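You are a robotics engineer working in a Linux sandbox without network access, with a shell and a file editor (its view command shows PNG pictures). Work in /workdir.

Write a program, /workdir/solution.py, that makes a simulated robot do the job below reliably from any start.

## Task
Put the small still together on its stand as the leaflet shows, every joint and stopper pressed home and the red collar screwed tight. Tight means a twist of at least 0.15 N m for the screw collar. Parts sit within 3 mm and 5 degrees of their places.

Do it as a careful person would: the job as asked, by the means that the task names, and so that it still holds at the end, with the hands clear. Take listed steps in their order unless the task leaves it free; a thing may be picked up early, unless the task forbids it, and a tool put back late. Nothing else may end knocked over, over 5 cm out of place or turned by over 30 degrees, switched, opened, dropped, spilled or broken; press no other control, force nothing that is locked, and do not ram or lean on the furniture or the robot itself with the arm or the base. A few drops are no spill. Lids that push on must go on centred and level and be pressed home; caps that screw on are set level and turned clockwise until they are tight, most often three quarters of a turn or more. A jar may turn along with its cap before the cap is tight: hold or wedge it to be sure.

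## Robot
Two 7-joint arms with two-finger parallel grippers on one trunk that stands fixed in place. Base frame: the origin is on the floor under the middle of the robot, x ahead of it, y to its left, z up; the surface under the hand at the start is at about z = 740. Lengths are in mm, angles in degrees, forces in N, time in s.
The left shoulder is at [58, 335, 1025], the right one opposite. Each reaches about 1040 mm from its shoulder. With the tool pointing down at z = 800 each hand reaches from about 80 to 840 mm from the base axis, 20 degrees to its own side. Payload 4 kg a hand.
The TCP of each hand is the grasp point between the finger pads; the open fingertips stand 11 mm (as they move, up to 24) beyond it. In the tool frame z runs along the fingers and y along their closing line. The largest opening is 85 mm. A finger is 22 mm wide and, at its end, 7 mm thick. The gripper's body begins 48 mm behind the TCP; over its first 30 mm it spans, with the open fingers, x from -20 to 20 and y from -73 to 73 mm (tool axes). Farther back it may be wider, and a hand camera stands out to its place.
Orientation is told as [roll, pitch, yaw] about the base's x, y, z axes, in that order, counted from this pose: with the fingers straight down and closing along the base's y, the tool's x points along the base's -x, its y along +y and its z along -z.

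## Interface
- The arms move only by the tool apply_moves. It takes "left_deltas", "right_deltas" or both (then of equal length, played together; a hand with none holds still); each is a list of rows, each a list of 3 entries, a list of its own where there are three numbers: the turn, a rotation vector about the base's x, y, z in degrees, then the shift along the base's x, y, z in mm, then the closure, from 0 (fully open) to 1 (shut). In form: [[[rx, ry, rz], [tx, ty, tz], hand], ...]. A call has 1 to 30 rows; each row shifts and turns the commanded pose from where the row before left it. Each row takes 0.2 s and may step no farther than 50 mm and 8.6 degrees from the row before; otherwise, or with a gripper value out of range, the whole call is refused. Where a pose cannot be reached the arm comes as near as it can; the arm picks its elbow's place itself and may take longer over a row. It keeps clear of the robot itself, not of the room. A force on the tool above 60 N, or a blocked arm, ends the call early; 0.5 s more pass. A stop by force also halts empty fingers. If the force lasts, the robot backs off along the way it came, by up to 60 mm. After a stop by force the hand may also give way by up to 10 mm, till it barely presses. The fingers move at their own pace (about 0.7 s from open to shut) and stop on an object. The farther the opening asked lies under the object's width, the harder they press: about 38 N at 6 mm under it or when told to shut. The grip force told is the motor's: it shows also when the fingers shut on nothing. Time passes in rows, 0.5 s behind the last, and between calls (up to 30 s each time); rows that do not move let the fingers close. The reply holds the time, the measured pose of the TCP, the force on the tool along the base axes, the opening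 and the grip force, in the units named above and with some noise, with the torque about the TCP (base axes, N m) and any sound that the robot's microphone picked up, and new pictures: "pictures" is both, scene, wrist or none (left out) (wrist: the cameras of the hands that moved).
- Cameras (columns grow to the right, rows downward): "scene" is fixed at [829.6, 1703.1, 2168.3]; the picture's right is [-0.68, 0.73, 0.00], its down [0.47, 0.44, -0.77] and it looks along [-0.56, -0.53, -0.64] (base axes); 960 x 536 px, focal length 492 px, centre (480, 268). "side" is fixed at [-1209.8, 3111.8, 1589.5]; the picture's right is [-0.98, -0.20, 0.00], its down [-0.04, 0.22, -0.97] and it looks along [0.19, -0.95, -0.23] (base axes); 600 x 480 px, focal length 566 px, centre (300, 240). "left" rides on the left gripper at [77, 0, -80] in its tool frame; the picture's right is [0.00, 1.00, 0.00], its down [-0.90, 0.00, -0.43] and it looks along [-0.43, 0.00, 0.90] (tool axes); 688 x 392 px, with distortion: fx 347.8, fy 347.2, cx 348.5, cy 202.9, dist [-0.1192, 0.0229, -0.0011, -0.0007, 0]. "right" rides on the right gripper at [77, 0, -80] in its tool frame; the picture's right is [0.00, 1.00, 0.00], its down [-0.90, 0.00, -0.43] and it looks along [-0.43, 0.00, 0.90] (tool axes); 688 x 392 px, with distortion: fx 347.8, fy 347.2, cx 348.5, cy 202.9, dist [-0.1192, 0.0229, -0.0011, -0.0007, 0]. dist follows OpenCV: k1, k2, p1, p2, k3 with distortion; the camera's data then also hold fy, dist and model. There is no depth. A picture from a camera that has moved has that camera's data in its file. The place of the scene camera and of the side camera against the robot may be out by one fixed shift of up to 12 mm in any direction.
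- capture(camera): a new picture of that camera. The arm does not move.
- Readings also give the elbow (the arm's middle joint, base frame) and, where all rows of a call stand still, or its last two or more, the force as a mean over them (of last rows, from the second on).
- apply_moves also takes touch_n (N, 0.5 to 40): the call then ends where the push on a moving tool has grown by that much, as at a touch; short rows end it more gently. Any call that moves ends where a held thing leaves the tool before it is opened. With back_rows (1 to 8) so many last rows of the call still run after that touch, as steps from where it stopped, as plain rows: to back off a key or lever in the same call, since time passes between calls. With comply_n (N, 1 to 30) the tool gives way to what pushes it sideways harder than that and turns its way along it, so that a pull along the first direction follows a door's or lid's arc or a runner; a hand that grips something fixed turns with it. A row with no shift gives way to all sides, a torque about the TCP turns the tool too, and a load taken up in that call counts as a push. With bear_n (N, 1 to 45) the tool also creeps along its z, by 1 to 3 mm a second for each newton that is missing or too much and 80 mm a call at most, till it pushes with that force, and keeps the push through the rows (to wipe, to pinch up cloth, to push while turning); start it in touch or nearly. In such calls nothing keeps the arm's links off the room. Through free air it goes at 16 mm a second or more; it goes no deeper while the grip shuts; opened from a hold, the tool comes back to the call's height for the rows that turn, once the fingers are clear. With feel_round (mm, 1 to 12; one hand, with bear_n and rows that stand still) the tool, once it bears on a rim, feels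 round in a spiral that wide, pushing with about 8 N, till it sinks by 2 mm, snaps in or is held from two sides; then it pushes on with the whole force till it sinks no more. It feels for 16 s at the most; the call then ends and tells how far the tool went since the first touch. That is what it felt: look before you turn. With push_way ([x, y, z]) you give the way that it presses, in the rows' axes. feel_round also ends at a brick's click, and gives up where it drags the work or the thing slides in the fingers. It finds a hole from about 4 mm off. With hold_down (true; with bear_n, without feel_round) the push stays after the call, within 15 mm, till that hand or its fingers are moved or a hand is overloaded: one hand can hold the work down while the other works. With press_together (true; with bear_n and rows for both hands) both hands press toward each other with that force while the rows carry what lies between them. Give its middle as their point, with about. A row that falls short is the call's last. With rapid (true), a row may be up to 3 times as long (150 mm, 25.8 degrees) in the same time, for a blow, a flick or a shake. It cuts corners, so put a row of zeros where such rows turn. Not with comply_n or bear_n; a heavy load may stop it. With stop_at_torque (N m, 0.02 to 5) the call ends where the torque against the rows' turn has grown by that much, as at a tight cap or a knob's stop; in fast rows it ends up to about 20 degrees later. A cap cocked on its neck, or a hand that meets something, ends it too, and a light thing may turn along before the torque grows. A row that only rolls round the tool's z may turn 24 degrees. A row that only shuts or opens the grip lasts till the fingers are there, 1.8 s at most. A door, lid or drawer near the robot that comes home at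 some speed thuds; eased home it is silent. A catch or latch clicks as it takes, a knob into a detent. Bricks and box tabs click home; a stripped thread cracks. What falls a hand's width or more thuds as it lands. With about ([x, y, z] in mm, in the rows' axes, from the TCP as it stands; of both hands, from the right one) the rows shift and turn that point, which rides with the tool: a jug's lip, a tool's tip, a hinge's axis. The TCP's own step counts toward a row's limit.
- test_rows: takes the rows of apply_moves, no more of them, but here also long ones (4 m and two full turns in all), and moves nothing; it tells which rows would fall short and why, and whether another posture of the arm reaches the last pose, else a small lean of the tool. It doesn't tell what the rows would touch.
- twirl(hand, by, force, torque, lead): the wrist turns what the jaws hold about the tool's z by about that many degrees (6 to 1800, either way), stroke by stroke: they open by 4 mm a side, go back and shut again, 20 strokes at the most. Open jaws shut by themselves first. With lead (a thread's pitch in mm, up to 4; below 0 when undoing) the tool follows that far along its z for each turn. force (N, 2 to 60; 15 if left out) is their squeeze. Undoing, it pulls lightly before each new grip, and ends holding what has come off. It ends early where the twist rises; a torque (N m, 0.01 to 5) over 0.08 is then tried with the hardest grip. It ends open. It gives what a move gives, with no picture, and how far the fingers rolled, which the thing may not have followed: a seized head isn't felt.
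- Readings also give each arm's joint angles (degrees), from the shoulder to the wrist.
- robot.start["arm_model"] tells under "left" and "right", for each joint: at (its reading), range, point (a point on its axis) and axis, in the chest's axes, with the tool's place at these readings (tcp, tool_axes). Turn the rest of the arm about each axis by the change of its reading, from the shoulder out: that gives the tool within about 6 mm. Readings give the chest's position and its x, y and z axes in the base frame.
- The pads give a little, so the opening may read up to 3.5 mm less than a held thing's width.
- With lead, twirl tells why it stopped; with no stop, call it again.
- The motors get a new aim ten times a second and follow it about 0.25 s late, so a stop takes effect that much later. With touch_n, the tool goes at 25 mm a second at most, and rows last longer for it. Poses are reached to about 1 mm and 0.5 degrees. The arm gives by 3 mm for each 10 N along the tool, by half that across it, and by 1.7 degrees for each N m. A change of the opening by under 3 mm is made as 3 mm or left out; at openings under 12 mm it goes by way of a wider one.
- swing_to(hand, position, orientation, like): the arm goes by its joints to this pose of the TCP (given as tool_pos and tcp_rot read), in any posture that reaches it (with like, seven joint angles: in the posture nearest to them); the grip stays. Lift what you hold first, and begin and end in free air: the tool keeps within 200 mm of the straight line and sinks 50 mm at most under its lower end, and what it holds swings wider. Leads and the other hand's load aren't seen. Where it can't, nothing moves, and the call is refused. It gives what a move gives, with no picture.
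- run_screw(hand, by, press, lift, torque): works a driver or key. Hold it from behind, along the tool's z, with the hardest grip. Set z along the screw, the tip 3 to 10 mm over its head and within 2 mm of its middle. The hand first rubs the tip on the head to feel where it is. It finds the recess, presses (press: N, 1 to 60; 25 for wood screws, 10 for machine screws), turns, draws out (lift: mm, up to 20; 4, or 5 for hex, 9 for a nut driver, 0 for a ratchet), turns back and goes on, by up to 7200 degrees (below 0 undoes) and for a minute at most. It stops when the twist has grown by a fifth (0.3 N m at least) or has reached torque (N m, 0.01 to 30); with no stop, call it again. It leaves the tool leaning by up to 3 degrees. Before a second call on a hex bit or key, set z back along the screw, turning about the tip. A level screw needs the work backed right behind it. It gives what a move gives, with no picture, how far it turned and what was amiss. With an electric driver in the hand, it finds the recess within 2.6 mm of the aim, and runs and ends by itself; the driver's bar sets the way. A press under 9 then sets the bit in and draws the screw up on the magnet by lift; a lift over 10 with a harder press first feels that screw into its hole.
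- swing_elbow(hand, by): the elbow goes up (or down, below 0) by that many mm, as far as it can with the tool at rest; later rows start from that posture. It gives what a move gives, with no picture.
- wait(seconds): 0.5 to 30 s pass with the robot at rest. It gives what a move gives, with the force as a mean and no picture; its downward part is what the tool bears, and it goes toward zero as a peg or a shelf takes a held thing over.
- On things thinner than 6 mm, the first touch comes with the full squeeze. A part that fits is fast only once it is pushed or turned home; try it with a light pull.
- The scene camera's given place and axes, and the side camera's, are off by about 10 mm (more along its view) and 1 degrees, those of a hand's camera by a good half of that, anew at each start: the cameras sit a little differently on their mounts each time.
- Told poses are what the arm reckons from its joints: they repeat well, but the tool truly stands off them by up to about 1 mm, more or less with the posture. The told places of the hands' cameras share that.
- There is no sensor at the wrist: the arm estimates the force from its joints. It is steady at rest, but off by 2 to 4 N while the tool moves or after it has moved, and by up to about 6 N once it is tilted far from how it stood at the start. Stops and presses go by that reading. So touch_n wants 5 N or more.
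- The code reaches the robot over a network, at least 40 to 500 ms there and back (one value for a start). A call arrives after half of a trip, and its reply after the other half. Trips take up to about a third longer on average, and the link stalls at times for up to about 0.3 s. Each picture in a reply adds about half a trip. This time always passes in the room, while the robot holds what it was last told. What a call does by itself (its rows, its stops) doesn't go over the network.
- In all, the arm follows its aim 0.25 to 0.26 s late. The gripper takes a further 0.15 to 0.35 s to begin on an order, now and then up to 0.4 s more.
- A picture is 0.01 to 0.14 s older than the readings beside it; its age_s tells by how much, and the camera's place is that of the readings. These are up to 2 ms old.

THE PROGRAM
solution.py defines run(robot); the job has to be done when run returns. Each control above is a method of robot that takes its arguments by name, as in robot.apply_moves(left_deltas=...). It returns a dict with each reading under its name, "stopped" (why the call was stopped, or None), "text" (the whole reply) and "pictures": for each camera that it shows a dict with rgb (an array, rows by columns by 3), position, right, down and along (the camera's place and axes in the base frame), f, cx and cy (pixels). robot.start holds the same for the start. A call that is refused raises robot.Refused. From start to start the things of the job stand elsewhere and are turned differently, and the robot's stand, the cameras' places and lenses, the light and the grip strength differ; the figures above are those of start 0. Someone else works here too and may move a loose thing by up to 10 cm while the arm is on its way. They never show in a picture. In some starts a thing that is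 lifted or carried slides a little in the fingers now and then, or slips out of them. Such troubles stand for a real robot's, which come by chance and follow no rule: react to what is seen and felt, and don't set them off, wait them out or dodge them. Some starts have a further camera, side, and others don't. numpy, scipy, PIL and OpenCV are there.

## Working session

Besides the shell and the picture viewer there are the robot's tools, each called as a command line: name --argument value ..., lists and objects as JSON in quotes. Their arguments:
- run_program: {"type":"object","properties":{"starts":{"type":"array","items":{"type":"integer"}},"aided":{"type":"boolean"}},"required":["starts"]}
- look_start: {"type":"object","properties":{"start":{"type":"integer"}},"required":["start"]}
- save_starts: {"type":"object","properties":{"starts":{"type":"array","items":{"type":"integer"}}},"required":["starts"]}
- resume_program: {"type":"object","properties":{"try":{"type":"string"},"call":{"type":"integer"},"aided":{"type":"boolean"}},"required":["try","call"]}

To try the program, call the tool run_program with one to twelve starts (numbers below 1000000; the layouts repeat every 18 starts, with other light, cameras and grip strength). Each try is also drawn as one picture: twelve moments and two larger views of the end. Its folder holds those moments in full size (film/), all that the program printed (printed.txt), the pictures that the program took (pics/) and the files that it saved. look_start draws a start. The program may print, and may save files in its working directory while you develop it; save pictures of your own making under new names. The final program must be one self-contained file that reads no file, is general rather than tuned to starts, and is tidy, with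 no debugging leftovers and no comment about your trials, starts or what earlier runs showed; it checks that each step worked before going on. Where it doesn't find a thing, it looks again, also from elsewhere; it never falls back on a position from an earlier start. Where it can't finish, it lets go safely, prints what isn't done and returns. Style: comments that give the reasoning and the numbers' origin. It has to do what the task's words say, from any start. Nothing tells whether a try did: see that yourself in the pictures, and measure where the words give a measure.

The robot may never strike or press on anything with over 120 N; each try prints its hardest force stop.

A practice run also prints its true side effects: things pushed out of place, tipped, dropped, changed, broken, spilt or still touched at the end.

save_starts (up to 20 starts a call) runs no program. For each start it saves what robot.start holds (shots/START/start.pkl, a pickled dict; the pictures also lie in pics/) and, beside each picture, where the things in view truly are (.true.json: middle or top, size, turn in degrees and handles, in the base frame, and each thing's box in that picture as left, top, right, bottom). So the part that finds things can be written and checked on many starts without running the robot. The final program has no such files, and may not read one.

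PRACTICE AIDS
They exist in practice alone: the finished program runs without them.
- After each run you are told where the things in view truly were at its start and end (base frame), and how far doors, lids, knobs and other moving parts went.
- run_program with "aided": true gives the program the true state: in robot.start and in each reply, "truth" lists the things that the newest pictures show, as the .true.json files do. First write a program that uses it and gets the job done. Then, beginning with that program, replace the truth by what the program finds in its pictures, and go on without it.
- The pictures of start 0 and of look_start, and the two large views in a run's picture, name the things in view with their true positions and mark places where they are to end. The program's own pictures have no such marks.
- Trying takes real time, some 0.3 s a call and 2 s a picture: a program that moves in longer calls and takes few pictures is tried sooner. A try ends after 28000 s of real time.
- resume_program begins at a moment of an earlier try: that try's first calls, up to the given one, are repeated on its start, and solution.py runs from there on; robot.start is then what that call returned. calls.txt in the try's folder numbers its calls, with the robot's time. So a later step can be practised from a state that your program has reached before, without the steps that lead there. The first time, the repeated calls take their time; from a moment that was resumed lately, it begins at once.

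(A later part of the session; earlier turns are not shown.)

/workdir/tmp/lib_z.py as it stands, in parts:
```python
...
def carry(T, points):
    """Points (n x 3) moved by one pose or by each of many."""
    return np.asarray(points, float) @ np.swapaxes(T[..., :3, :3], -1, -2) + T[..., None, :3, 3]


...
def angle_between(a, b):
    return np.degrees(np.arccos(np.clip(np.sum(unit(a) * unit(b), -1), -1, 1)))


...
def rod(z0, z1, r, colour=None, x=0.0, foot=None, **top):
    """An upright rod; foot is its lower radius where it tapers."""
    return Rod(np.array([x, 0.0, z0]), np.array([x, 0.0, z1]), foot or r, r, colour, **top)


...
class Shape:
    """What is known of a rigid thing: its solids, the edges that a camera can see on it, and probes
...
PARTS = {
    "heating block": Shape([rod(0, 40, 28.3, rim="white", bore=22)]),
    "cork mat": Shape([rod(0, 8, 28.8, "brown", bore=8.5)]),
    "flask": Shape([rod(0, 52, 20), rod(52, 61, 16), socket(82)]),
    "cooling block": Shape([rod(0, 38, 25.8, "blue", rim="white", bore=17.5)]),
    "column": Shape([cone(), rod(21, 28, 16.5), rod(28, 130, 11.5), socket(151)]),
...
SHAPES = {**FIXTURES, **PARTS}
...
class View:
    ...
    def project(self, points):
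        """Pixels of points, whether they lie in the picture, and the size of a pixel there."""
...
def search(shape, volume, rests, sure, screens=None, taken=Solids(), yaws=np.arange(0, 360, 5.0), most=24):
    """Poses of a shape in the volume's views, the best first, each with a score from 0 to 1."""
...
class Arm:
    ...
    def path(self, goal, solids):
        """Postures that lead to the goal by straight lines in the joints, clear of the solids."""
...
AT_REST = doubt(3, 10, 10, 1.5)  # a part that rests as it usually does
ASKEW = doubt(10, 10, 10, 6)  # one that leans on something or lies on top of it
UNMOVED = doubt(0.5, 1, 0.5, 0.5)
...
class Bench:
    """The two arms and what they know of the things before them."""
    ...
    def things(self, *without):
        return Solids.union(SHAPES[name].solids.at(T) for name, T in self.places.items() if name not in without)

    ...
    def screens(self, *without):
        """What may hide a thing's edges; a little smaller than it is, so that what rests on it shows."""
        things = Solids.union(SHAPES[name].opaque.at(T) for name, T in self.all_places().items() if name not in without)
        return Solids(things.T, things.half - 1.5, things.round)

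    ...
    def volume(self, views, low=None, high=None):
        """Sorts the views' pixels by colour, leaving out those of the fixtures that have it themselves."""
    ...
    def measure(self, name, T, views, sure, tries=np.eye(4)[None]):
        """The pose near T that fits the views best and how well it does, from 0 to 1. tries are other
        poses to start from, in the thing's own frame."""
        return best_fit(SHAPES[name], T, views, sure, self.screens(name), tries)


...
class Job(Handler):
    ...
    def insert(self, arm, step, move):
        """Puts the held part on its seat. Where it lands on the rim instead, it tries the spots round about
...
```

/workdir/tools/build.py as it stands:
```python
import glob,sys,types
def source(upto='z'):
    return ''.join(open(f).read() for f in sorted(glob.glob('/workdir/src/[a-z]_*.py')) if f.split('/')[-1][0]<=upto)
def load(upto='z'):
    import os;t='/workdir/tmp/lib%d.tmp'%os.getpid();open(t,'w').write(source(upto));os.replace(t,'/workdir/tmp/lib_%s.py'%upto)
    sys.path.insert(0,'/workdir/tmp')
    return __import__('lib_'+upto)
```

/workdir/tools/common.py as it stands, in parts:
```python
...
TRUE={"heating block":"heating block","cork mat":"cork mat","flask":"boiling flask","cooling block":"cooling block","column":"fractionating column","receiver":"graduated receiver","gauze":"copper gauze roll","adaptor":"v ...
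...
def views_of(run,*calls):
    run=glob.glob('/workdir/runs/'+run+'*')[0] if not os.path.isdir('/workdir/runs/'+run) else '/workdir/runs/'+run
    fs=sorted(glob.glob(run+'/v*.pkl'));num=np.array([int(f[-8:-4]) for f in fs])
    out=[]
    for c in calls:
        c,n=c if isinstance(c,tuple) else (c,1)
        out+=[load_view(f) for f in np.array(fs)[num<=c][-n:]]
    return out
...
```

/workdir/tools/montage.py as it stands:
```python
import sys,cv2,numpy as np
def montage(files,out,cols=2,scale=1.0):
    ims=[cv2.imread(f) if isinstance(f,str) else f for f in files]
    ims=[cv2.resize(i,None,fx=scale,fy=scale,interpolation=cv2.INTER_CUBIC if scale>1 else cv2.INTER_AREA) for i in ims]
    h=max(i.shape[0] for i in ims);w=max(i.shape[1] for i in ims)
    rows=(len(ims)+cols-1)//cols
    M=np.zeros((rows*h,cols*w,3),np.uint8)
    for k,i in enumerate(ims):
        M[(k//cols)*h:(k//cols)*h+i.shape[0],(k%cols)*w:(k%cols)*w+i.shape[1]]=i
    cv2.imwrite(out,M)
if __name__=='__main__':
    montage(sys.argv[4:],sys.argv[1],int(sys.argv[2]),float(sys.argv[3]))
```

```bash
cd /workdir && cat > tmp/t6.py <<'E'
import sys;sys.path.insert(0,'/workdir/tools')
from common import *
run,a,b=sys.argv[1],int(sys.argv[2]),int(sys.argv[3]);names=sys.argv[4:]
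for f in sorted(glob.glob(f'runs/{run}/v*.pkl')):
    c=int(f[-8:-4])
    if a<=c<=b:
        d=pickle.load(open(f,'rb'));print(c,d['side'],'; '.join('%s %s t%s'%(n,d['truth'][TRUE[n]]['centre'],d['truth'][TRUE[n]].get('tilt')) for n in names if TRUE[n] in d['truth']))
E
python tmp/t6.py 017_start55 800 850 bush bridge column receiver; awk '/^#82[3-9] |^#83[0-6] /{p=1} /^#837 /{p=0} p' runs/017_start55/text.txt | grep -v "chest\|elbow\|left_\|taken\|joint" | cut -c1-200
```

```text
804 right bush [629.0, -227.0, 773.0] t0; bridge [595.0, 60.0, 1000.0] t0; column [595.0, 121.0, 913.0] t0; receiver [595.0, 3.0, 818.0] t0
806 right bush [629.0, -227.0, 773.0] t0; bridge [595.0, 60.0, 1000.0] t0; column [595.0, 121.0, 913.0] t0; receiver [595.0, 3.0, 818.0] t0
816 right bush [596.0, 122.0, 1061.0] t1; bridge [595.0, 60.0, 1000.0] t0; column [595.0, 121.0, 913.0] t0; receiver [595.0, 3.0, 818.0] t0
819 left bush [596.0, 122.0, 1061.0] t1; bridge [595.0, 60.0, 1000.0] t0; column [595.0, 121.0, 913.0] t0; receiver [595.0, 3.0, 818.0] t0
824 left bush [596.0, 122.0, 1061.0] t1; bridge [595.0, 60.0, 1000.0] t0; column [595.0, 121.0, 913.0] t0; receiver [595.0, 3.0, 818.0] t0
837 left bush [771.0, -66.0, 746.0] t90; bridge [848.0, -56.0, 803.0] t71; column [775.0, 22.0, 802.0] t71; receiver [682.0, -4.0, 781.0] t97
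840 left bush [771.0, -66.0, 746.0] t90; bridge [848.0, -56.0, 803.0] t71; column [775.0, 22.0, 802.0] t71; receiver [682.0, -4.0, 781.0] t97
842 left bush [771.0, -66.0, 746.0] t90; bridge [848.0, -56.0, 803.0] t71; column [775.0, 22.0, 802.0] t71; receiver [682.0, -4.0, 781.0] t97
844 left bush [771.0, -66.0, 746.0] t90; bridge [848.0, -56.0, 803.0] t71; column [775.0, 22.0, 802.0] t71; receiver [682.0, -4.0, 781.0] t97
846 left bush [771.0, -66.0, 746.0] t90; bridge [848.0, -56.0, 803.0] t71; column [775.0, 22.0, 802.0] t71; receiver [682.0, -4.0, 781.0] t97
850 left bush [771.0, -66.0, 746.0] t90; bridge [848.0, -56.0, 803.0] t71; column [775.0, 22.0, 802.0] t71; receiver [682.0, -4.0, 781.0] t97
#823 swing_to {'hand': 'left'}
clock: 1867.1
right_tool_pos: [585.9, 121.8, 1083.0]
right_tcp_rot: [0.0, 30.1, 179.8]
right_wrist_force: [-3.2, 0.0, -1.4]
right_torque: [0.02, -0.5, 0.21]
right_finger_gap: 10.8
right_grip_force: 7.7
#824 capture {'camera': 'left'}
#825 apply_moves {}
clock: 1869.2
right_tool_pos: [584.3, 118.3, 1081.2]
right_tcp_rot: [0.4, 29.7, -180.0]
right_wrist_force: [-2.1, 1.0, -0.1]
right_torque: [-0.04, -0.24, -0.05]
right_finger_gap: 10.8
right_grip_force: 7.9
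#826 apply_moves {}
clock: 1870.6
right_tool_pos: [584.6, 118.5, 1071.9]
right_tcp_rot: [0.1, 30.1, 179.8]
right_wrist_force: [-2.9, 1.0, -0.8]
right_torque: [-0.06, -0.48, 0.02]
right_finger_gap: 10.8
right_grip_force: 7.6
#827 apply_moves {}
clock: 1871.7
right_tool_pos: [584.3, 118.3, 1070.5]
right_tcp_rot: [0.1, 30.0, 179.8]
right_wrist_force: [-2.9, 0.2, 0.4]
right_torque: [-0.03, -0.39, 0.04]
right_finger_gap: 10.8
right_grip_force: 7.1
#828 apply_moves {}
clock: 1872.8
right_tool_pos: [583.8, 118.0, 1070.6]
right_tcp_rot: [0.3, 29.8, -179.7]
right_wrist_force: [-1.5, 1.1, -0.6]
right_torque: [-0.11, -0.24, 0.01]
right_finger_gap: 10.8
right_grip_force: 7.1
#829 apply_moves {'touch_n': 6.0}
clock: 1876.4
right_tool_pos: [583.6, 118.5, 1065.0]
right_tcp_rot: [0.3, 30.1, 179.8]
right_wrist_force: [-1.4, 0.9, -0.4]
right_torque: [-0.07, -0.27, 0.06]
right_finger_gap: 9.6
right_grip_force: 22.6
stopped in row 12 (right hand): the force on the tool changed by as much as was asked; the commanded pose now lies on the row's line, as far along as the tool got
#830 apply_moves {}
clock: 1877.4
right_tool_pos: [583.6, 118.3, 1069.0]
right_tcp_rot: [0.3, 30.0, 179.9]
right_wrist_force: [-1.6, -0.2, -0.7]
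right_torque: [0.12, -0.28, -0.01]
right_finger_gap: 9.6
right_grip_force: 4.4
stopped in row 2 (right hand): the held thing left the tool; the commanded pose is now the measured one
#831 swing_to {'hand': 'right'}
clock: 1879.9
right_tool_pos: [658.3, -190.2, 1155.1]
right_tcp_rot: [-6.0, 30.2, 146.6]
right_wrist_force: [-2.2, -0.6, -0.4]
right_torque: [0.06, -0.21, -0.01]
right_finger_gap: 8.5
right_grip_force: 0.1
heard: thud
#832 swing_to {'hand': 'right'}
clock: 1882.8
right_tool_pos: [570.4, -312.2, 1119.0]
right_tcp_rot: [-7.1, 13.4, 139.8]
right_wrist_force: [-1.8, 1.7, 0.1]
right_torque: [-0.27, -0.34, 0.03]
right_finger_gap: 8.5
right_grip_force: 0.0
#833 swing_to {'hand': 'right'}
clock: 1885.8
right_tool_pos: [453.9, -363.9, 1120.4]
right_tcp_rot: [-7.0, 5.4, 137.0]
right_wrist_force: [0.3, -0.6, -0.8]
right_torque: [0.11, -0.07, 0.11]
right_finger_gap: 8.5
right_grip_force: 0.0
#834 swing_to {'hand': 'right'}
clock: 1888.7
right_tool_pos: [339.8, -371.0, 1099.5]
right_tcp_rot: [0.0, 0.0, 134.8]
right_wrist_force: [0.2, 0.3, -0.6]
right_torque: [0.07, 0.01, 0.07]
right_finger_gap: 8.5
right_grip_force: 0.1
#835 swing_to {'hand': 'left'}
clock: 1891.2
right_tool_pos: [339.9, -370.8, 1099.6]
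right_tcp_rot: [-0.1, 0.0, 134.8]
right_wrist_force: [0.4, -0.1, -0.7]
right_torque: [0.15, 0.0, 0.05]
right_finger_gap: 8.5
right_grip_force: 0.1
#836 swing_to {'hand': 'left'}
clock: 1893.5
right_tool_pos: [339.9, -370.8, 1099.6]
right_tcp_rot: [0.0, 0.0, 134.8]
right_wrist_force: [0.5, -0.3, -1.0]
right_torque: [0.19, 0.01, 0.04]
right_finger_gap: 8.5
right_grip_force: 0.0
```

```bash
cd /workdir && python tmp/t6.py 017_start57 694 770 bush; awk '/^#70[2-6] /{p=1} /^#707 /{p=0} p' runs/017_start57/text.txt | grep -v "chest\|elbow\|left_\|taken\|joint" | cut -c1-200
```

```text
700 right bush [650.0, -376.0, 773.0] t0
702 right bush [650.0, -376.0, 773.0] t0
711 left bush [637.0, -377.0, 772.0] t90
714 left bush [637.0, -377.0, 772.0] t90
716 left bush [637.0, -377.0, 772.0] t90
718 left bush [637.0, -377.0, 772.0] t90
720 left bush [637.0, -377.0, 772.0] t90
724 left bush [637.0, -377.0, 772.0] t90
730 right bush [637.0, -377.0, 772.0] t90
733 right bush [637.0, -377.0, 772.0] t90
735 right bush [637.0, -377.0, 772.0] t90
737 right bush [637.0, -377.0, 772.0] t90
739 right bush [637.0, -377.0, 772.0] t90
743 right bush [637.0, -377.0, 772.0] t90
747 right bush [637.0, -377.0, 772.0] t90
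749 right bush [637.0, -377.0, 772.0] t90
751 right bush [637.0, -377.0, 772.0] t90
754 right bush [637.0, -377.0, 772.0] t90
760 right bush [637.0, -377.0, 772.0] t90
763 right bush [637.0, -377.0, 772.0] t90
767 right bush [637.0, -377.0, 772.0] t90
#702 capture {'camera': 'right'}
#703 apply_moves {'touch_n': 10}
clock: 1410.7
right_tool_pos: [649.4, -380.1, 799.3]
right_tcp_rot: [-0.3, 15.1, -89.7]
right_wrist_force: [1.0, -0.6, 0.0]
right_torque: [0.13, 0.04, 0.29]
right_finger_gap: 24.4
right_grip_force: 0.1
#704 apply_moves {}
clock: 1413.1
right_tool_pos: [649.4, -380.0, 799.6]
right_tcp_rot: [-0.3, 14.6, -89.7]
right_wrist_force: [1.8, 0.1, -0.4]
right_mean force: [1.59, -0.03, -0.26]
right_torque: [-0.06, 0.23, 0.41]
right_finger_gap: 12.0
right_grip_force: 6.7
stopped in row 1 (right hand): the held thing left the tool; the commanded pose is now the measured one
#705 apply_moves {}
clock: 1414.5
right_tool_pos: [649.8, -380.2, 832.2]
right_tcp_rot: [-0.2, 14.5, -89.6]
right_wrist_force: [0.7, 0.6, -1.6]
right_torque: [-0.13, 0.11, 0.01]
right_finger_gap: 8.0
right_grip_force: 0.0
stopped in row 5 (right hand): the held thing left the tool; the commanded pose is now the measured one
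#706 swing_to {'hand': 'right'}
clock: 1417.3
right_tool_pos: [519.7, -430.7, 1200.0]
right_tcp_rot: [0.2, -20.0, -44.9]
right_wrist_force: [0.9, 0.1, -0.1]
right_torque: [0.05, 0.11, 0.3]
right_finger_gap: 8.0
right_grip_force: 0.0
```

```bash
cd /workdir && cat tools/crop.py tools/show.py; ls runs/017_start57/v07[0-6]*; python tools/crop.py 017_start57 640,-360,765 70 739 743 760 763 767 -o
```

```text
"crop.py run x,y,z half call[:n] ... [-o]: enlarged crops round a point"
import sys;sys.path.insert(0,'/workdir/tools')
from common import *
p=np.array([[float(v) for v in sys.argv[2].split(',')]]);half=float(sys.argv[3])
a=[x for x in sys.argv[4:] if x[0]!='-'];V=views_of(sys.argv[1],*[tuple(map(int,x.split(':'))) if ':' in x else int(x) for x in a]);ims=[]
for v in V:
    it=[(PARTS[n],T) for n,T in v.d['places'].items() if n in PARTS]+[(PARTS[h],T@g) for T,q,gap,h,g in v.d['arms'] if h]
    k=4;im=overlay(v,it if '-o' in sys.argv else [],k)
    uv=v.project(np.concatenate([p,p+[0,0,10]]));uv=uv[0] if isinstance(uv,tuple) else uv
    d=np.linalg.norm(v.camera[:3,3]-p[0]);s=400/(2*half*347/d*k);u=(uv[0,:2]+0.5)*k-0.5;up=uv[1,:2]-uv[0,:2]
    M=cv2.getRotationMatrix2D((float(u[0]),float(u[1])),float(np.degrees(np.arctan2(up[0],-up[1]))),s);M[:,2]+=200-u
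    ims.append(cv2.warpAffine(im,M,(400,400),flags=cv2.INTER_CUBIC))
montage(ims,'/workdir/tmp/m.png',min(4,len(ims)))
"show.py run call[:n] ... [-o] : pictures taken last before these calls; -o overlays what was believed"
import sys;sys.path.insert(0,'/workdir/tools')
from common import *
a=[x for x in sys.argv[2:] if x[0]!='-'];V=views_of(sys.argv[1],*[tuple(map(int,x.split(':'))) if ':' in x else int(x) for x in a]);ims=[]
for v in V:
    it=[(PARTS[n],T) for n,T in v.d['places'].items() if n in PARTS]+[(PARTS[h],T@g) for T,q,gap,h,g in v.d['arms'] if h]
    ims.append(overlay(v,it if '-o' in sys.argv else [],1))
montage(ims,'/workdir/tmp/m.png',min(3,len(ims)) if len(ims)!=4 else 2)
runs/017_start57/v0700.pkl
runs/017_start57/v0702.pkl
runs/017_start57/v0711.pkl
runs/017_start57/v0714.pkl
runs/017_start57/v0716.pkl
runs/017_start57/v0718.pkl
runs/017_start57/v0720.pkl
runs/017_start57/v0724.pkl
runs/017_start57/v0730.pkl
runs/017_start57/v0733.pkl
runs/017_start57/v0735.pkl
runs/017_start57/v0737.pkl
runs/017_start57/v0739.pkl
runs/017_start57/v0743.pkl
runs/017_start57/v0747.pkl
runs/017_start57/v0749.pkl
runs/017_start57/v0751.pkl
runs/017_start57/v0754.pkl
runs/017_start57/v0760.pkl
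runs/017_start57/v0763.pkl
runs/017_start57/v0767.pkl
```

View /workdir/tmp/m.png

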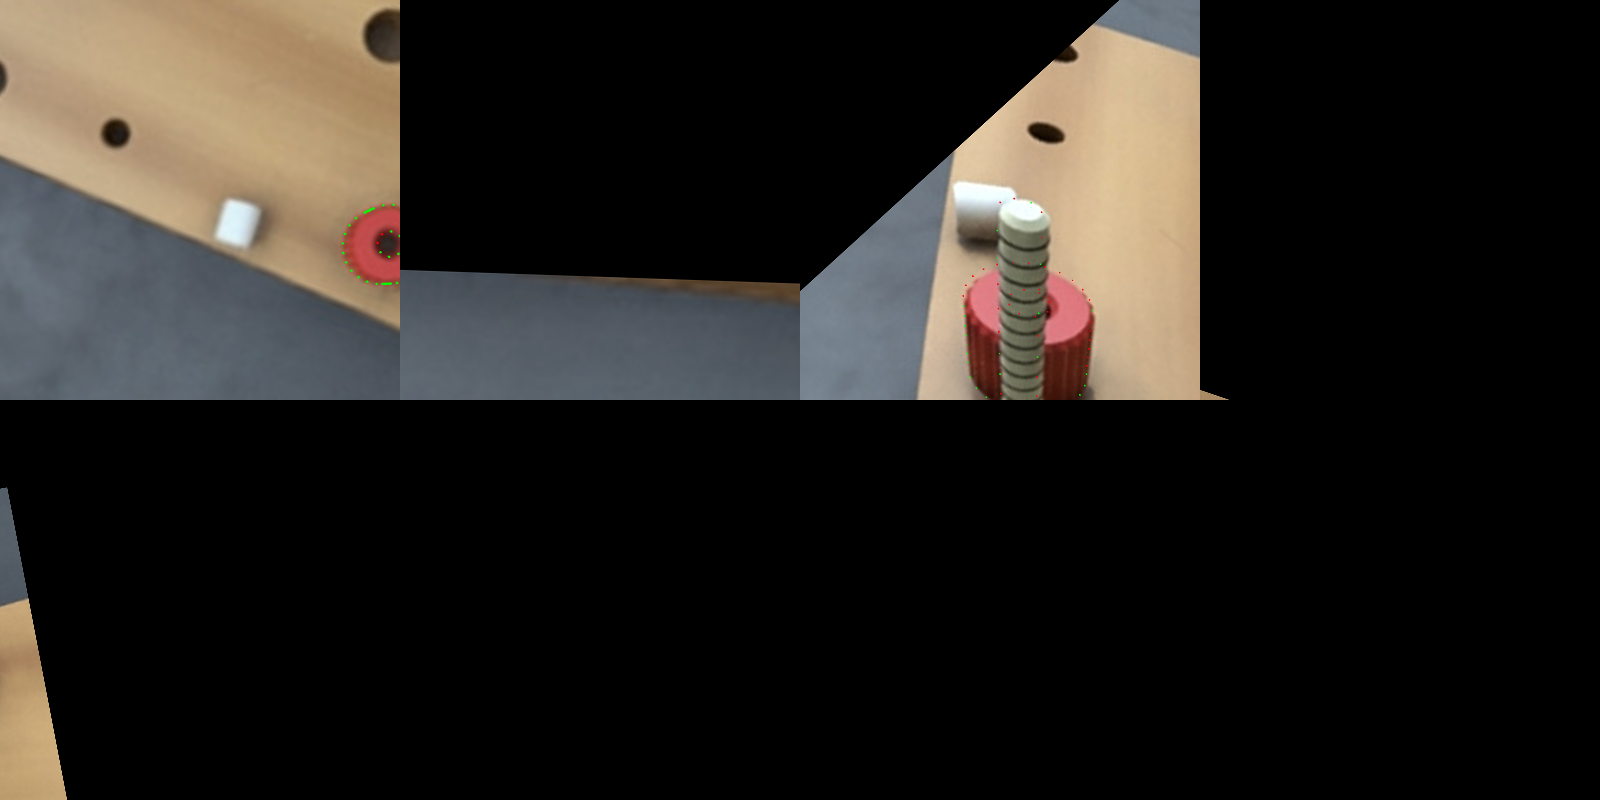

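```bash
cd /workdir && cat src/c_shapes.py
```

```text
# ---------------------------------------------------------------- solids and shapes

class Solids:
    """Boxes and cylinders (round about their z), each with a pose and three half sizes."""

    def __init__(self, T=np.zeros((0, 4, 4)), half=np.zeros((0, 3)), round_=np.zeros(0, bool)):
        self.T, self.half, self.round = T, half, round_

    @staticmethod
    def box(low, high):
        low, high = np.array(low, float), np.array(high, float)
        return Solids(pose(p=(low + high) / 2)[None], np.abs(high - low)[None] / 2, np.array([False]))

    @staticmethod
    def cylinder(a, b, r):
        a, b = np.array(a, float), np.array(b, float)
        T = pose(frame(b - a, [0.8, 0.6, 0.01]), (a + b) / 2)
        return Solids(T[None], np.array([[r, r, np.linalg.norm(b - a) / 2]]), np.array([True]))

    @staticmethod
    def union(many):
        many = [Solids(), *many]
        return Solids(*(np.concatenate([getattr(s, key) for s in many]) for key in ("T", "half", "round")))

    def at(self, T):
        return Solids(T @ self.T, self.half, self.round)

    def each(self, keep):
        return Solids(self.T[keep], self.half[keep], self.round[keep])

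    def distance(self, points, far=1e4):
        """Signed distance from each point to the nearest solid, counted up to far."""
        flat = np.reshape(points, (-1, 3))
        best = np.full(len(flat), float(far))
        if len(flat):
            spread = np.einsum("mij,mj->mi", np.abs(self.T[:, :3, :3]), self.half) + far
            near = (self.T[:, :3, 3] + spread > flat.min(0)) & (self.T[:, :3, 3] - spread < flat.max(0))
            for m in np.flatnonzero(near.all(1)):
                x, y, z = np.abs(self.T[m, :3, :3].T @ (flat - self.T[m, :3, 3]).T)
                hx, hy, hz = self.half[m]
                over = [np.sqrt(x * x + y * y) - hx, z - hz] if self.round[m] else [x - hx, y - hy, z - hz]
                outside = np.sqrt(sum(np.maximum(o, 0) ** 2 for o in over))
                best = np.minimum(best, outside + np.minimum(np.maximum.reduce(over), 0))
        return best.reshape(np.shape(points)[:-1])

    def cross(self, a, b, grow=0.0):
        """Whether the straight line from each a to its b runs through a solid."""
        hit = np.zeros(np.broadcast_shapes(np.shape(a), np.shape(b))[:-1], bool)
        for T, half, round_ in zip(self.T, self.half + grow, self.round):
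            p, d = (a - T[:3, 3]) @ T[:3, :3], (b - a) @ T[:3, :3] + 1e-9
            first, last = -p / d - half / np.abs(d), -p / d + half / np.abs(d)
            first, last = np.maximum(first.max(-1), 0), np.minimum(last.min(-1), 1)
            inside = first < last
            if round_:
                nearest = np.clip(-np.sum((p * d)[..., :2], -1) / np.sum((d * d)[..., :2], -1), first, last)
                inside &= np.linalg.norm((p + nearest[..., None] * d)[..., :2], axis=-1) < half[0]
            hit |= inside
        return hit


# A colour is the red, green and blue of the thing against those of the grey table, in logarithms and
# without their mean; white and black have no hue.
HUES = {"blue": (-0.68, -0.06, 0.73), "yellow": (0.52, 0.28, -0.81), "brown": (0.67, 0.06, -0.73),
        "red": (0.81, -0.35, -0.46), "green": (-0.69, 0.72, -0.03), "purple": (0.23, -0.79, 0.56),
        "copper": (0.71, 0.0, -0.71)}
COLOURS = [*HUES, "white", "black"]
# The mix of the three channels in which the edge of such a colour falls off most clearly.
MIXES = {**HUES, "copper": (0.3, -0.2, -0.9), "brown": (1.3, 0.1, -1.4), "white": (0.58,) * 3, "black": (-0.58,) * 3}


# An edge shows where it is part of the outline, or wherever its face is seen, or in both cases.
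OUTLINE, FACE, BOTH = range(3)


@dataclass
class Rod:
    """A round piece of a part from a to b, in the part's frame; without a colour it is clear glass.
    rim is the colour in which its top face stands out, bore the radius of the hole in that face."""
    a: np.ndarray
    b: np.ndarray
    ra: float
    rb: float
    colour: str = None
    rim: str = None
    bore: float = 0.0


def rod(z0, z1, r, colour=None, x=0.0, foot=None, **top):
    """An upright rod; foot is its lower radius where it tapers."""
    return Rod(np.array([x, 0.0, z0]), np.array([x, 0.0, z1]), foot or r, r, colour, **top)


def tube(a, b, r, colour=None):
    return Rod(np.array(a, float), np.array(b, float), r, r, colour)


class Shape:
    """What is known of a rigid thing: its solids, the edges that a camera can see on it, and probes
    (points that show a known colour, or lack it, from every side). Edges come in groups, one to a piece."""

    def __init__(self, rods=(), boxes=(), probes=()):
        self.rods, self.corners, self.flanks, self.probes, self.groups = rods, [], [], list(probes), 0
        each = [Solids.cylinder(r.a, r.b, max(r.ra, r.rb)) for r in rods]
        self.solids = Solids.union([*each, *boxes])
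        self.opaque = Solids.union([*(Solids.cylinder(r.a, r.b, min(r.ra, r.rb)) for r in rods if r.colour), *boxes])
        self.hull, beside = np.zeros((0, 3)), []
        for r, solid in zip(rods, each):
            axis, length = solid.T[0, :3, 2], 2 * solid.half[0, 2]
            around = level(np.arange(0, 360, 15)) @ solid.T[0, :3, :3].T
            self.hull = np.concatenate([self.hull, r.a + r.ra * around, r.b + r.rb * around])
            if r.colour:
                self.circle(r.a, -axis, r.ra, r.colour, OUTLINE)
                self.circle(r.b, axis, r.rb, r.colour, BOTH if r.colour == "white" and r.bore else OUTLINE)
                count = max(2, min(10, round(length / 3)))
                for t, side in itertools.product((np.arange(count) + 0.75) / (count + 0.5), (1, -1)):
                    self.flanks.append([*(r.a + t * (r.b - r.a)), *axis, r.ra + t * (r.rb - r.ra),
                                        (r.rb - r.ra) / length, side, COLOURS.index(r.colour), self.groups])
                self.probes += [(r.a + t * (r.b - r.a) + (min(r.ra, r.rb) - 2) * v, r.colour)
                                for t in (0.96 if r.bore else 0.8, 0.3) for v in around[::6]]
                beside += [(p, r.colour) for p in (*(r.b + (r.rb + 8) * around[::6]), r.a - 9 * axis, r.b + 9 * axis)]
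            elif r.rim:
                self.circle(r.b, axis, r.rb, r.rim, FACE)
                self.probes += [(r.b + (r.rb + r.bore) / 2 * v, r.rim) for v in around[::3]]
                beside += [(p, r.rim) for p in r.b + (r.rb + 8) * around[::6]]
            if r.bore:
                self.circle(r.b, axis, -r.bore, r.rim or r.colour, FACE)
            self.groups += bool(r.colour or r.rim)
        self.probes += [(p, "not " + colour) for p, colour in beside if self.opaque.distance(p) > 5]
        self.marks = np.array([end for r in rods for end in (r.a, r.b)] or [(0, 100, 0), (0, -100, 0)])
        self.core = np.array([r.a + t * (r.b - r.a) for r in rods for t in (0.2, 0.5, 0.8)] or [NONE])
        self.middle = (self.hull.min(0) + self.hull.max(0)) / 2 if len(rods) else np.zeros(3)

    def corner(self, point, face, side, colour, kind):
        """A point on the edge between two faces with these normals."""
        self.corners.append([*point, *face, *side, kind, COLOURS.index(colour), self.groups])

    def circle(self, centre, face, radius, colour, kind):
        """A radius below zero makes it the edge of a hole."""
        count = 4 * max(2, min(8, round(abs(radius) / 2.2)))
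        for v in level((np.arange(count) + 0.5) * 360 / count) @ frame(face, [0.8, 0.6, 0.01]).T:
            self.corner(centre + abs(radius) * v, face, np.sign(radius) * v, colour, kind)

    def line(self, a, b, face, side, colour, count):
        for point in np.linspace(a, b, count):
            self.corner(point, face, side, colour, FACE)
        self.groups += 1

    def band(self, low, high, radius, colour):
        """A ring painted round the z axis."""
        for v, (z, side) in itertools.product(level(np.arange(0, 360, 12.0)), ((low, -Z), (high, Z))):
            self.corner(radius * v + z * Z, v, side, colour, FACE)
        self.groups += 1

    def slab(self, half_x, half_y, z, edge, colour):
        """The four edges of a level top face."""
        for sx, sy in ((1, 0), (-1, 0), (0, 1), (0, -1)):
            middle, run = np.array([sx * half_x, sy * half_y, z]), np.array([sy * (half_x - 6), sx * (half_y - 6), 0])
            self.line(middle - run, middle + run, Z, (sx, sy, 0), edge, round(np.linalg.norm(run) / 6))
        self.probes += [((sx * (half_x - 5), sy * (half_y - 5), z), colour)
                        for sx, sy in itertools.product((-1, 1), (-1, -0.5, 0, 0.5, 1))]

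    def outline(self, eye):
        """For each eye (n x 3, in the shape's frame): the edge points, the way out of the shape across
        the line of sight at each, whether it shows, its colour and its group."""
        eye = eye[:, None]
        c = np.array(self.corners).reshape(-1, 12)
        point, face, side, kind = c[:, :3], c[:, 3:6], c[:, 6:9], c[:, 9]
        sight = unit(eye - point)
        on_face, on_side = np.sum(sight * face, -1), np.sum(sight * side, -1)
        shows = (kind != OUTLINE) & (on_face > 0.35) | (kind != FACE) & (on_face * on_side < 0)
        way = unit(np.abs(on_face)[..., None] * side - (np.sign(on_face) * on_side)[..., None] * face)

        f = np.array(self.flanks).reshape(-1, 11)
        centre, axis, radius, slope, hand = f[:, :3], f[:, 3:6], f[:, 6:7], f[:, 7:8], f[:, 8:9]
        height = np.sum((eye - centre) * axis, -1, keepdims=True)
        toward = eye - centre - height * axis
        cos = (radius + slope * height) / (np.linalg.norm(toward, axis=-1, keepdims=True) + 1e-9)
        out = cos * unit(toward) + hand * np.sqrt(np.maximum(1 - cos ** 2, 0)) * np.cross(axis, unit(toward))

        points = np.concatenate([np.broadcast_to(point, way.shape), centre + radius * out], 1)
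        ways = np.concatenate([way, unit(out - slope * axis)], 1)
        shows = np.concatenate([shows, np.abs(cos[..., 0]) < 0.9], 1)
        # An outline with more of the same thing right behind it has no contrast.
        behind = np.concatenate([np.where(kind == OUTLINE, 40.0, 0.0), np.full(len(f), 40.0)])[:, None]
        shows &= ~self.opaque.cross(points + 0.3 * ways - behind * unit(eye - points), eye, grow=-0.3)
        return points, ways, shows, *np.concatenate([c[:, 10:], f[:, 9:]]).astype(int).T
```

```bash
cd /workdir && cat > tmp/t7.py <<'E'
import sys;sys.path.insert(0,'/workdir/tools')
from common import *
def bench_of(V):
    d=V[0].d;b=Bench.__new__(Bench);b.places=dict(d['places']);b.fitted=d['fitted'];b.arms=[];return b
def test(run,call,n,name):
    V=views_of(run,(call,n));b=bench_of(V);t=V[-1].d['truth'][TRUE[name]];print(run,name,'true',t['centre'],t['tilt'])
    b.places.pop(name,None);vol=b.volume(V)
    for rests,sure in ((usual_rests,AT_REST),(odd_rests,ASKEW)):
        t0=time.time();c=search(PARTS[name],vol,rests(name,b.table),sure,b.screens(),b.things('wide rack','long rack'))
        print(rests.__name__,'%.1fs'%(time.time()-t0))
        for s,T in c[:5]: print('   %.2f'%s,carry(T,[PARTS[name].middle])[0].round(),'t%.0f'%angle_between(T[:3,2],Z),'fits %.2f'%b.measure(name,T,V,UNMOVED)[1],'in',sum(bool(v.project(T[:3,3])[1]) for v in V))
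if __name__=='__main__':
    test('017_start57',739,12,'bush')
    test('017_start56',118,12,'heating block')
E
ls runs/017_start56/v*|tr '\n' ' ' | sed 's/runs.017_start56.//g'; timeout 500 python tmp/t7.py; python tools/crop.py 017_start56 550,80,790 70 74 77 81 -o;  cp tmp/m.png tmp/m1.png; python tools/crop.py 017_start56 550,80,790 70 118:12
```

```text
v0003.pkl v0005.pkl v0007.pkl v0009.pkl v0013.pkl v0015.pkl v0017.pkl v0019.pkl v0024.pkl v0027.pkl v0029.pkl v0031.pkl v0033.pkl v0037.pkl v0043.pkl v0046.pkl v0048.pkl v0050.pkl v0052.pkl v0057.pkl v0062.pkl v0064.pkl v0070.pkl v0076.pkl v0081.pkl v0089.pkl v0092.pkl v0094.pkl v0096.pkl v0098.pkl v0102.pkl v0108.pkl v0111.pkl v0113.pkl v0115.pkl v0117.pkl v0121.pkl v0125.pkl v0127.pkl v0130.pkl v0135.pkl v0138.pkl v0140.pkl v0142.pkl v0144.pkl v0148.pkl v0152.pkl v0155.pkl v0157.pkl v0159.pkl v0161.pkl v0165.pkl v0169.pkl v0171.pkl v0175.pkl v0178.pkl v0181.pkl v0183.pkl v0185.pkl v0187.pkl v0191.pkl v0195.pkl v0198.pkl v0200.pkl v0202.pkl v0204.pkl v0208.pkl v0215.pkl v0222.pkl v0227.pkl v0231.pkl v0235.pkl v0239.pkl v0241.pkl v0243.pkl v0245.pkl v0249.pkl v0255.pkl v0258.pkl v0260.pkl v0262.pkl v0264.pkl v0268.pkl v0272.pkl v0276.pkl v0282.pkl 017_start57 bush true [637.0, -377.0, 772.0] 90
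usual_rests 0.6s
   0.40 [ 637. -375.  772.] t2 fits 0.44 in 5
   0.37 [253. 516. 746.] t90 fits 0.37 in 2
   0.29 [255. 518. 746.] t90 fits 0.31 in 2
   0.22 [ 631. -375.  776.] t5 fits 0.32 in 5
   0.19 [ 588. -144.  772.] t1 fits 0.20 in 5
odd_rests 0.6s
   0.62 [ 636. -375.  773.] t88 fits 0.66 in 5
   0.59 [ 635. -375.  774.] t113 fits 0.64 in 5
   0.57 [ 635. -375.  773.] t115 fits 0.62 in 5
   0.56 [ 635. -375.  773.] t114 fits 0.63 in 5
   0.55 [ 637. -375.  774.] t112 fits 0.58 in 5
017_start56 heating block true [555.0, 84.0, 788.0] 14
usual_rests 0.3s
   0.09 [297. 281. 761.] t1 fits 0.18 in 4
   0.09 [662. -79. 761.] t4 fits 0.14 in 8
   0.08 [268. 257. 760.] t2 fits 0.16 in 4
   0.08 [650. -85. 761.] t3 fits 0.12 in 8
   0.07 [307. 251. 760.] t2 fits 0.14 in 4
odd_rests 1.7s
   0.49 [517. 124. 801.] t130 fits 0.54 in 7
   0.31 [552.  82. 791.] t13 fits 0.70 in 7
   0.26 [552.  83. 795.] t28 fits 0.32 in 7
   0.18 [ 411. -294.  793.] t87 fits 0.23 in 1
   0.15 [316. 260. 779.] t39 fits 0.29 in 4
```

View /workdir/tmp/m1.png

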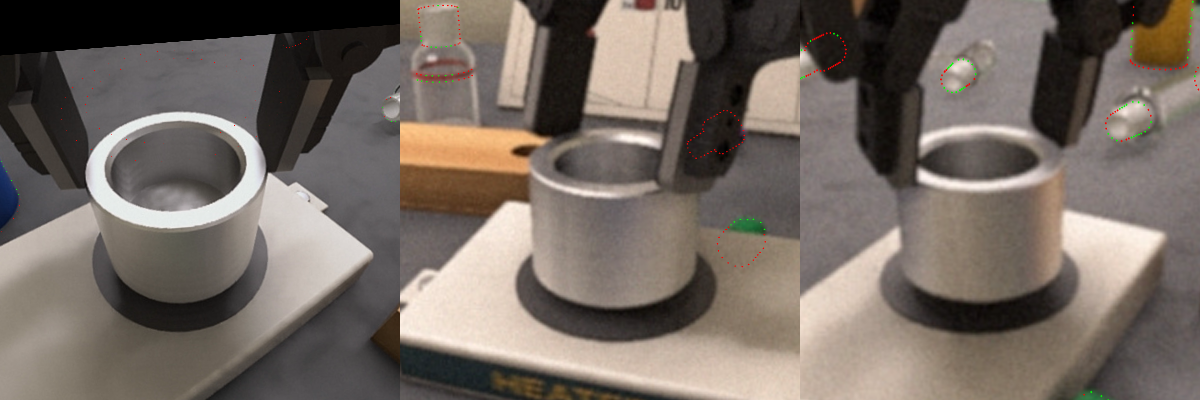

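View /workdir/tmp/m.png

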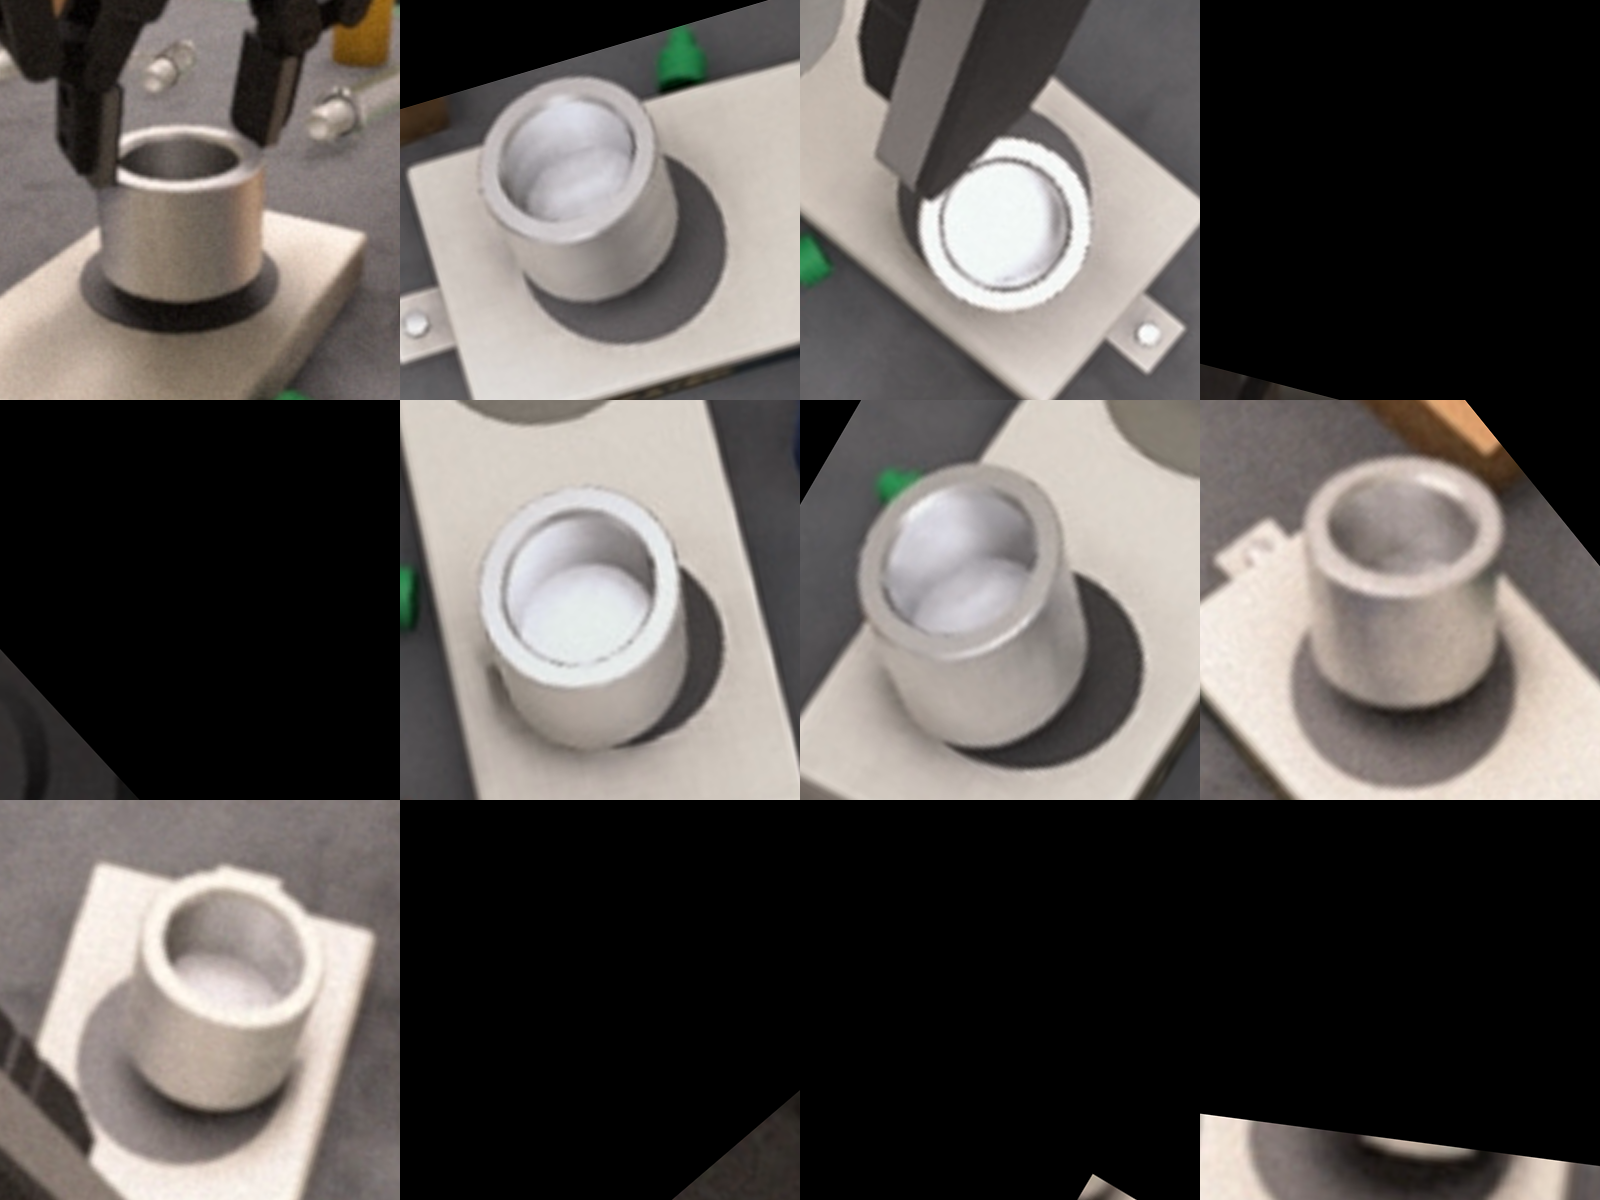

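```bash
cd /workdir && cat > tmp/t8.py <<'E'
import sys;sys.path.insert(0,'/workdir/tools');sys.path.insert(0,'/workdir/tmp')
from common import *
import t7
from t7 import test,bench_of
for shape in (PARTS['heating block'],Shape([rod(0, 40, 28.3,"white", bore=22)])):
    PARTS['heating block']=SHAPES['heating block']=shape
    test('017_start56',121,12,'heating block')
    test('017_start56',130,3,'heating block')
    test('017_start56',175,3,'heating block')
E
timeout 500 python tmp/t8.py; python tools/crop.py 017_start56 550,80,790 70 130:3 175:3
```

```text
017_start56 heating block true [555.0, 84.0, 788.0] 14
usual_rests 0.3s
   0.13 [297. 281. 761.] t1 fits 0.18 in 3
   0.11 [268. 257. 760.] t2 fits 0.16 in 3
   0.11 [655. -68. 758.] t4 fits 0.15 in 9
   0.10 [664. -81. 759.] t0 fits 0.14 in 7
   0.09 [670. -72. 757.] t0 fits 0.16 in 8
odd_rests 1.5s
   0.22 [316. 260. 779.] t39 fits 0.29 in 3
   0.14 [314. 257. 775.] t42 fits 0.18 in 3
   0.14 [659. -52. 775.] t165 fits 0.00 in 6
   0.14 [666. -65. 771.] t150 fits 0.00 in 6
   0.14 [298. 280. 780.] t75 fits 0.00 in 3
017_start56 heating block true [555.0, 84.0, 788.0] 14
usual_rests 0.0s
   0.15 [ 422. -211.  760.] t0 fits 0.00 in 1
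   0.15 [ 438. -221.  760.] t0 fits 0.00 in 1
   0.15 [ 434. -209.  760.] t0 fits 0.00 in 1
   0.14 [ 414. -217.  760.] t0 fits 0.00 in 1
   0.14 [ 406. -225.  760.] t0 fits 0.00 in 1
odd_rests 0.7s
   0.39 [ 423. -289.  773.] t137 fits 0.45 in 0
   0.16 [ 424. -325.  767.] t165 fits 0.00 in 0
   0.16 [ 425. -291.  775.] t165 fits 0.00 in 0
   0.15 [ 418. -298.  775.] t165 fits 0.00 in 1
   0.14 [ 428. -269.  783.] t165 fits 0.00 in 0
017_start56 heating block true [555.0, 84.0, 788.0] 14
usual_rests 0.0s
   0.16 [ 394. -211.  760.] t0 fits 0.00 in 1
   0.15 [ 398. -223.  760.] t0 fits 0.00 in 1
   0.15 [ 398. -201.  760.] t0 fits 0.00 in 1
   0.14 [ 390. -193.  760.] t0 fits 0.00 in 1
   0.14 [ 358. -207.  760.] t0 fits 0.00 in 1
odd_rests 1.6s
   0.16 [ 433. -317.  767.] t165 fits 0.00 in 1
   0.16 [ 426. -320.  767.] t165 fits 0.00 in 1
   0.16 [ 423. -289.  775.] t165 fits 0.00 in 1
   0.16 [ 392. -198.  767.] t15 fits 0.00 in 1
   0.15 [ 433. -325.  767.] t165 fits 0.00 in 1
017_start56 heating block true [555.0, 84.0, 788.0] 14
usual_rests 0.5s
   0.11 [655. -63. 759.] t2 fits 0.15 in 8
   0.10 [653. -76. 759.] t3 fits 0.13 in 9
   0.09 [375. 295. 759.] t2 fits 0.14 in 4
   0.08 [661. -81. 759.] t4 fits 0.12 in 7
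   0.07 [624. -48. 759.] t4 fits 0.13 in 12
odd_rests 2.0s
   0.13 [662. -54. 764.] t13 fits 0.18 in 8
   0.13 [663. -54. 771.] t159 fits 0.18 in 6
   0.12 [659. -52. 773.] t104 fits 0.14 in 6
   0.12 [664. -54. 767.] t90 fits 0.15 in 6
   0.11 [658. -58. 771.] t57 fits 0.14 in 6
017_start56 heating block true [555.0, 84.0, 788.0] 14
usual_rests 0.1s
   0.17 [ 413. -223.  760.] t1 fits 0.28 in 1
   0.16 [ 414. -231.  759.] t2 fits 0.27 in 1
   0.12 [ 404. -229.  759.] t2 fits 0.18 in 1
   0.12 [ 414. -266.  760.] t0 fits 0.14 in 1
   0.11 [ 407. -236.  758.] t4 fits 0.17 in 1
odd_rests 0.8s
   0.42 [ 424. -217.  797.] t100 fits 0.46 in 1
   0.40 [ 423. -248.  788.] t104 fits 0.40 in 1
   0.39 [ 414. -299.  768.] t161 fits 0.39 in 1
   0.29 [ 421. -240.  790.] t123 fits 0.27 in 1
   0.27 [ 424. -208.  797.] t106 fits 0.25 in 1
017_start56 heating block true [555.0, 84.0, 788.0] 14
usual_rests 0.1s
   0.28 [617. -33. 760.] t3 fits 0.40 in 1
   0.24 [ 824. -298.  762.] t3 fits 0.37 in 1
   0.23 [609. -35. 760.] t4 fits 0.31 in 1
   0.17 [615. -44. 759.] t2 fits 0.20 in 1
   0.09 [ 823. -294.  761.] t4 fits 0.29 in 1
odd_rests 1.7s
   0.59 [615. -24. 765.] t11 fits 0.60 in 1
   0.34 [ 810. -239.  778.] t85 fits 0.44 in 1
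   0.34 [ 826. -268.  773.] t84 fits 0.49 in 1
   0.29 [610. -14. 774.] t20 fits 0.35 in 1
   0.29 [ 823. -258.  775.] t95 fits 0.38 in 1
```

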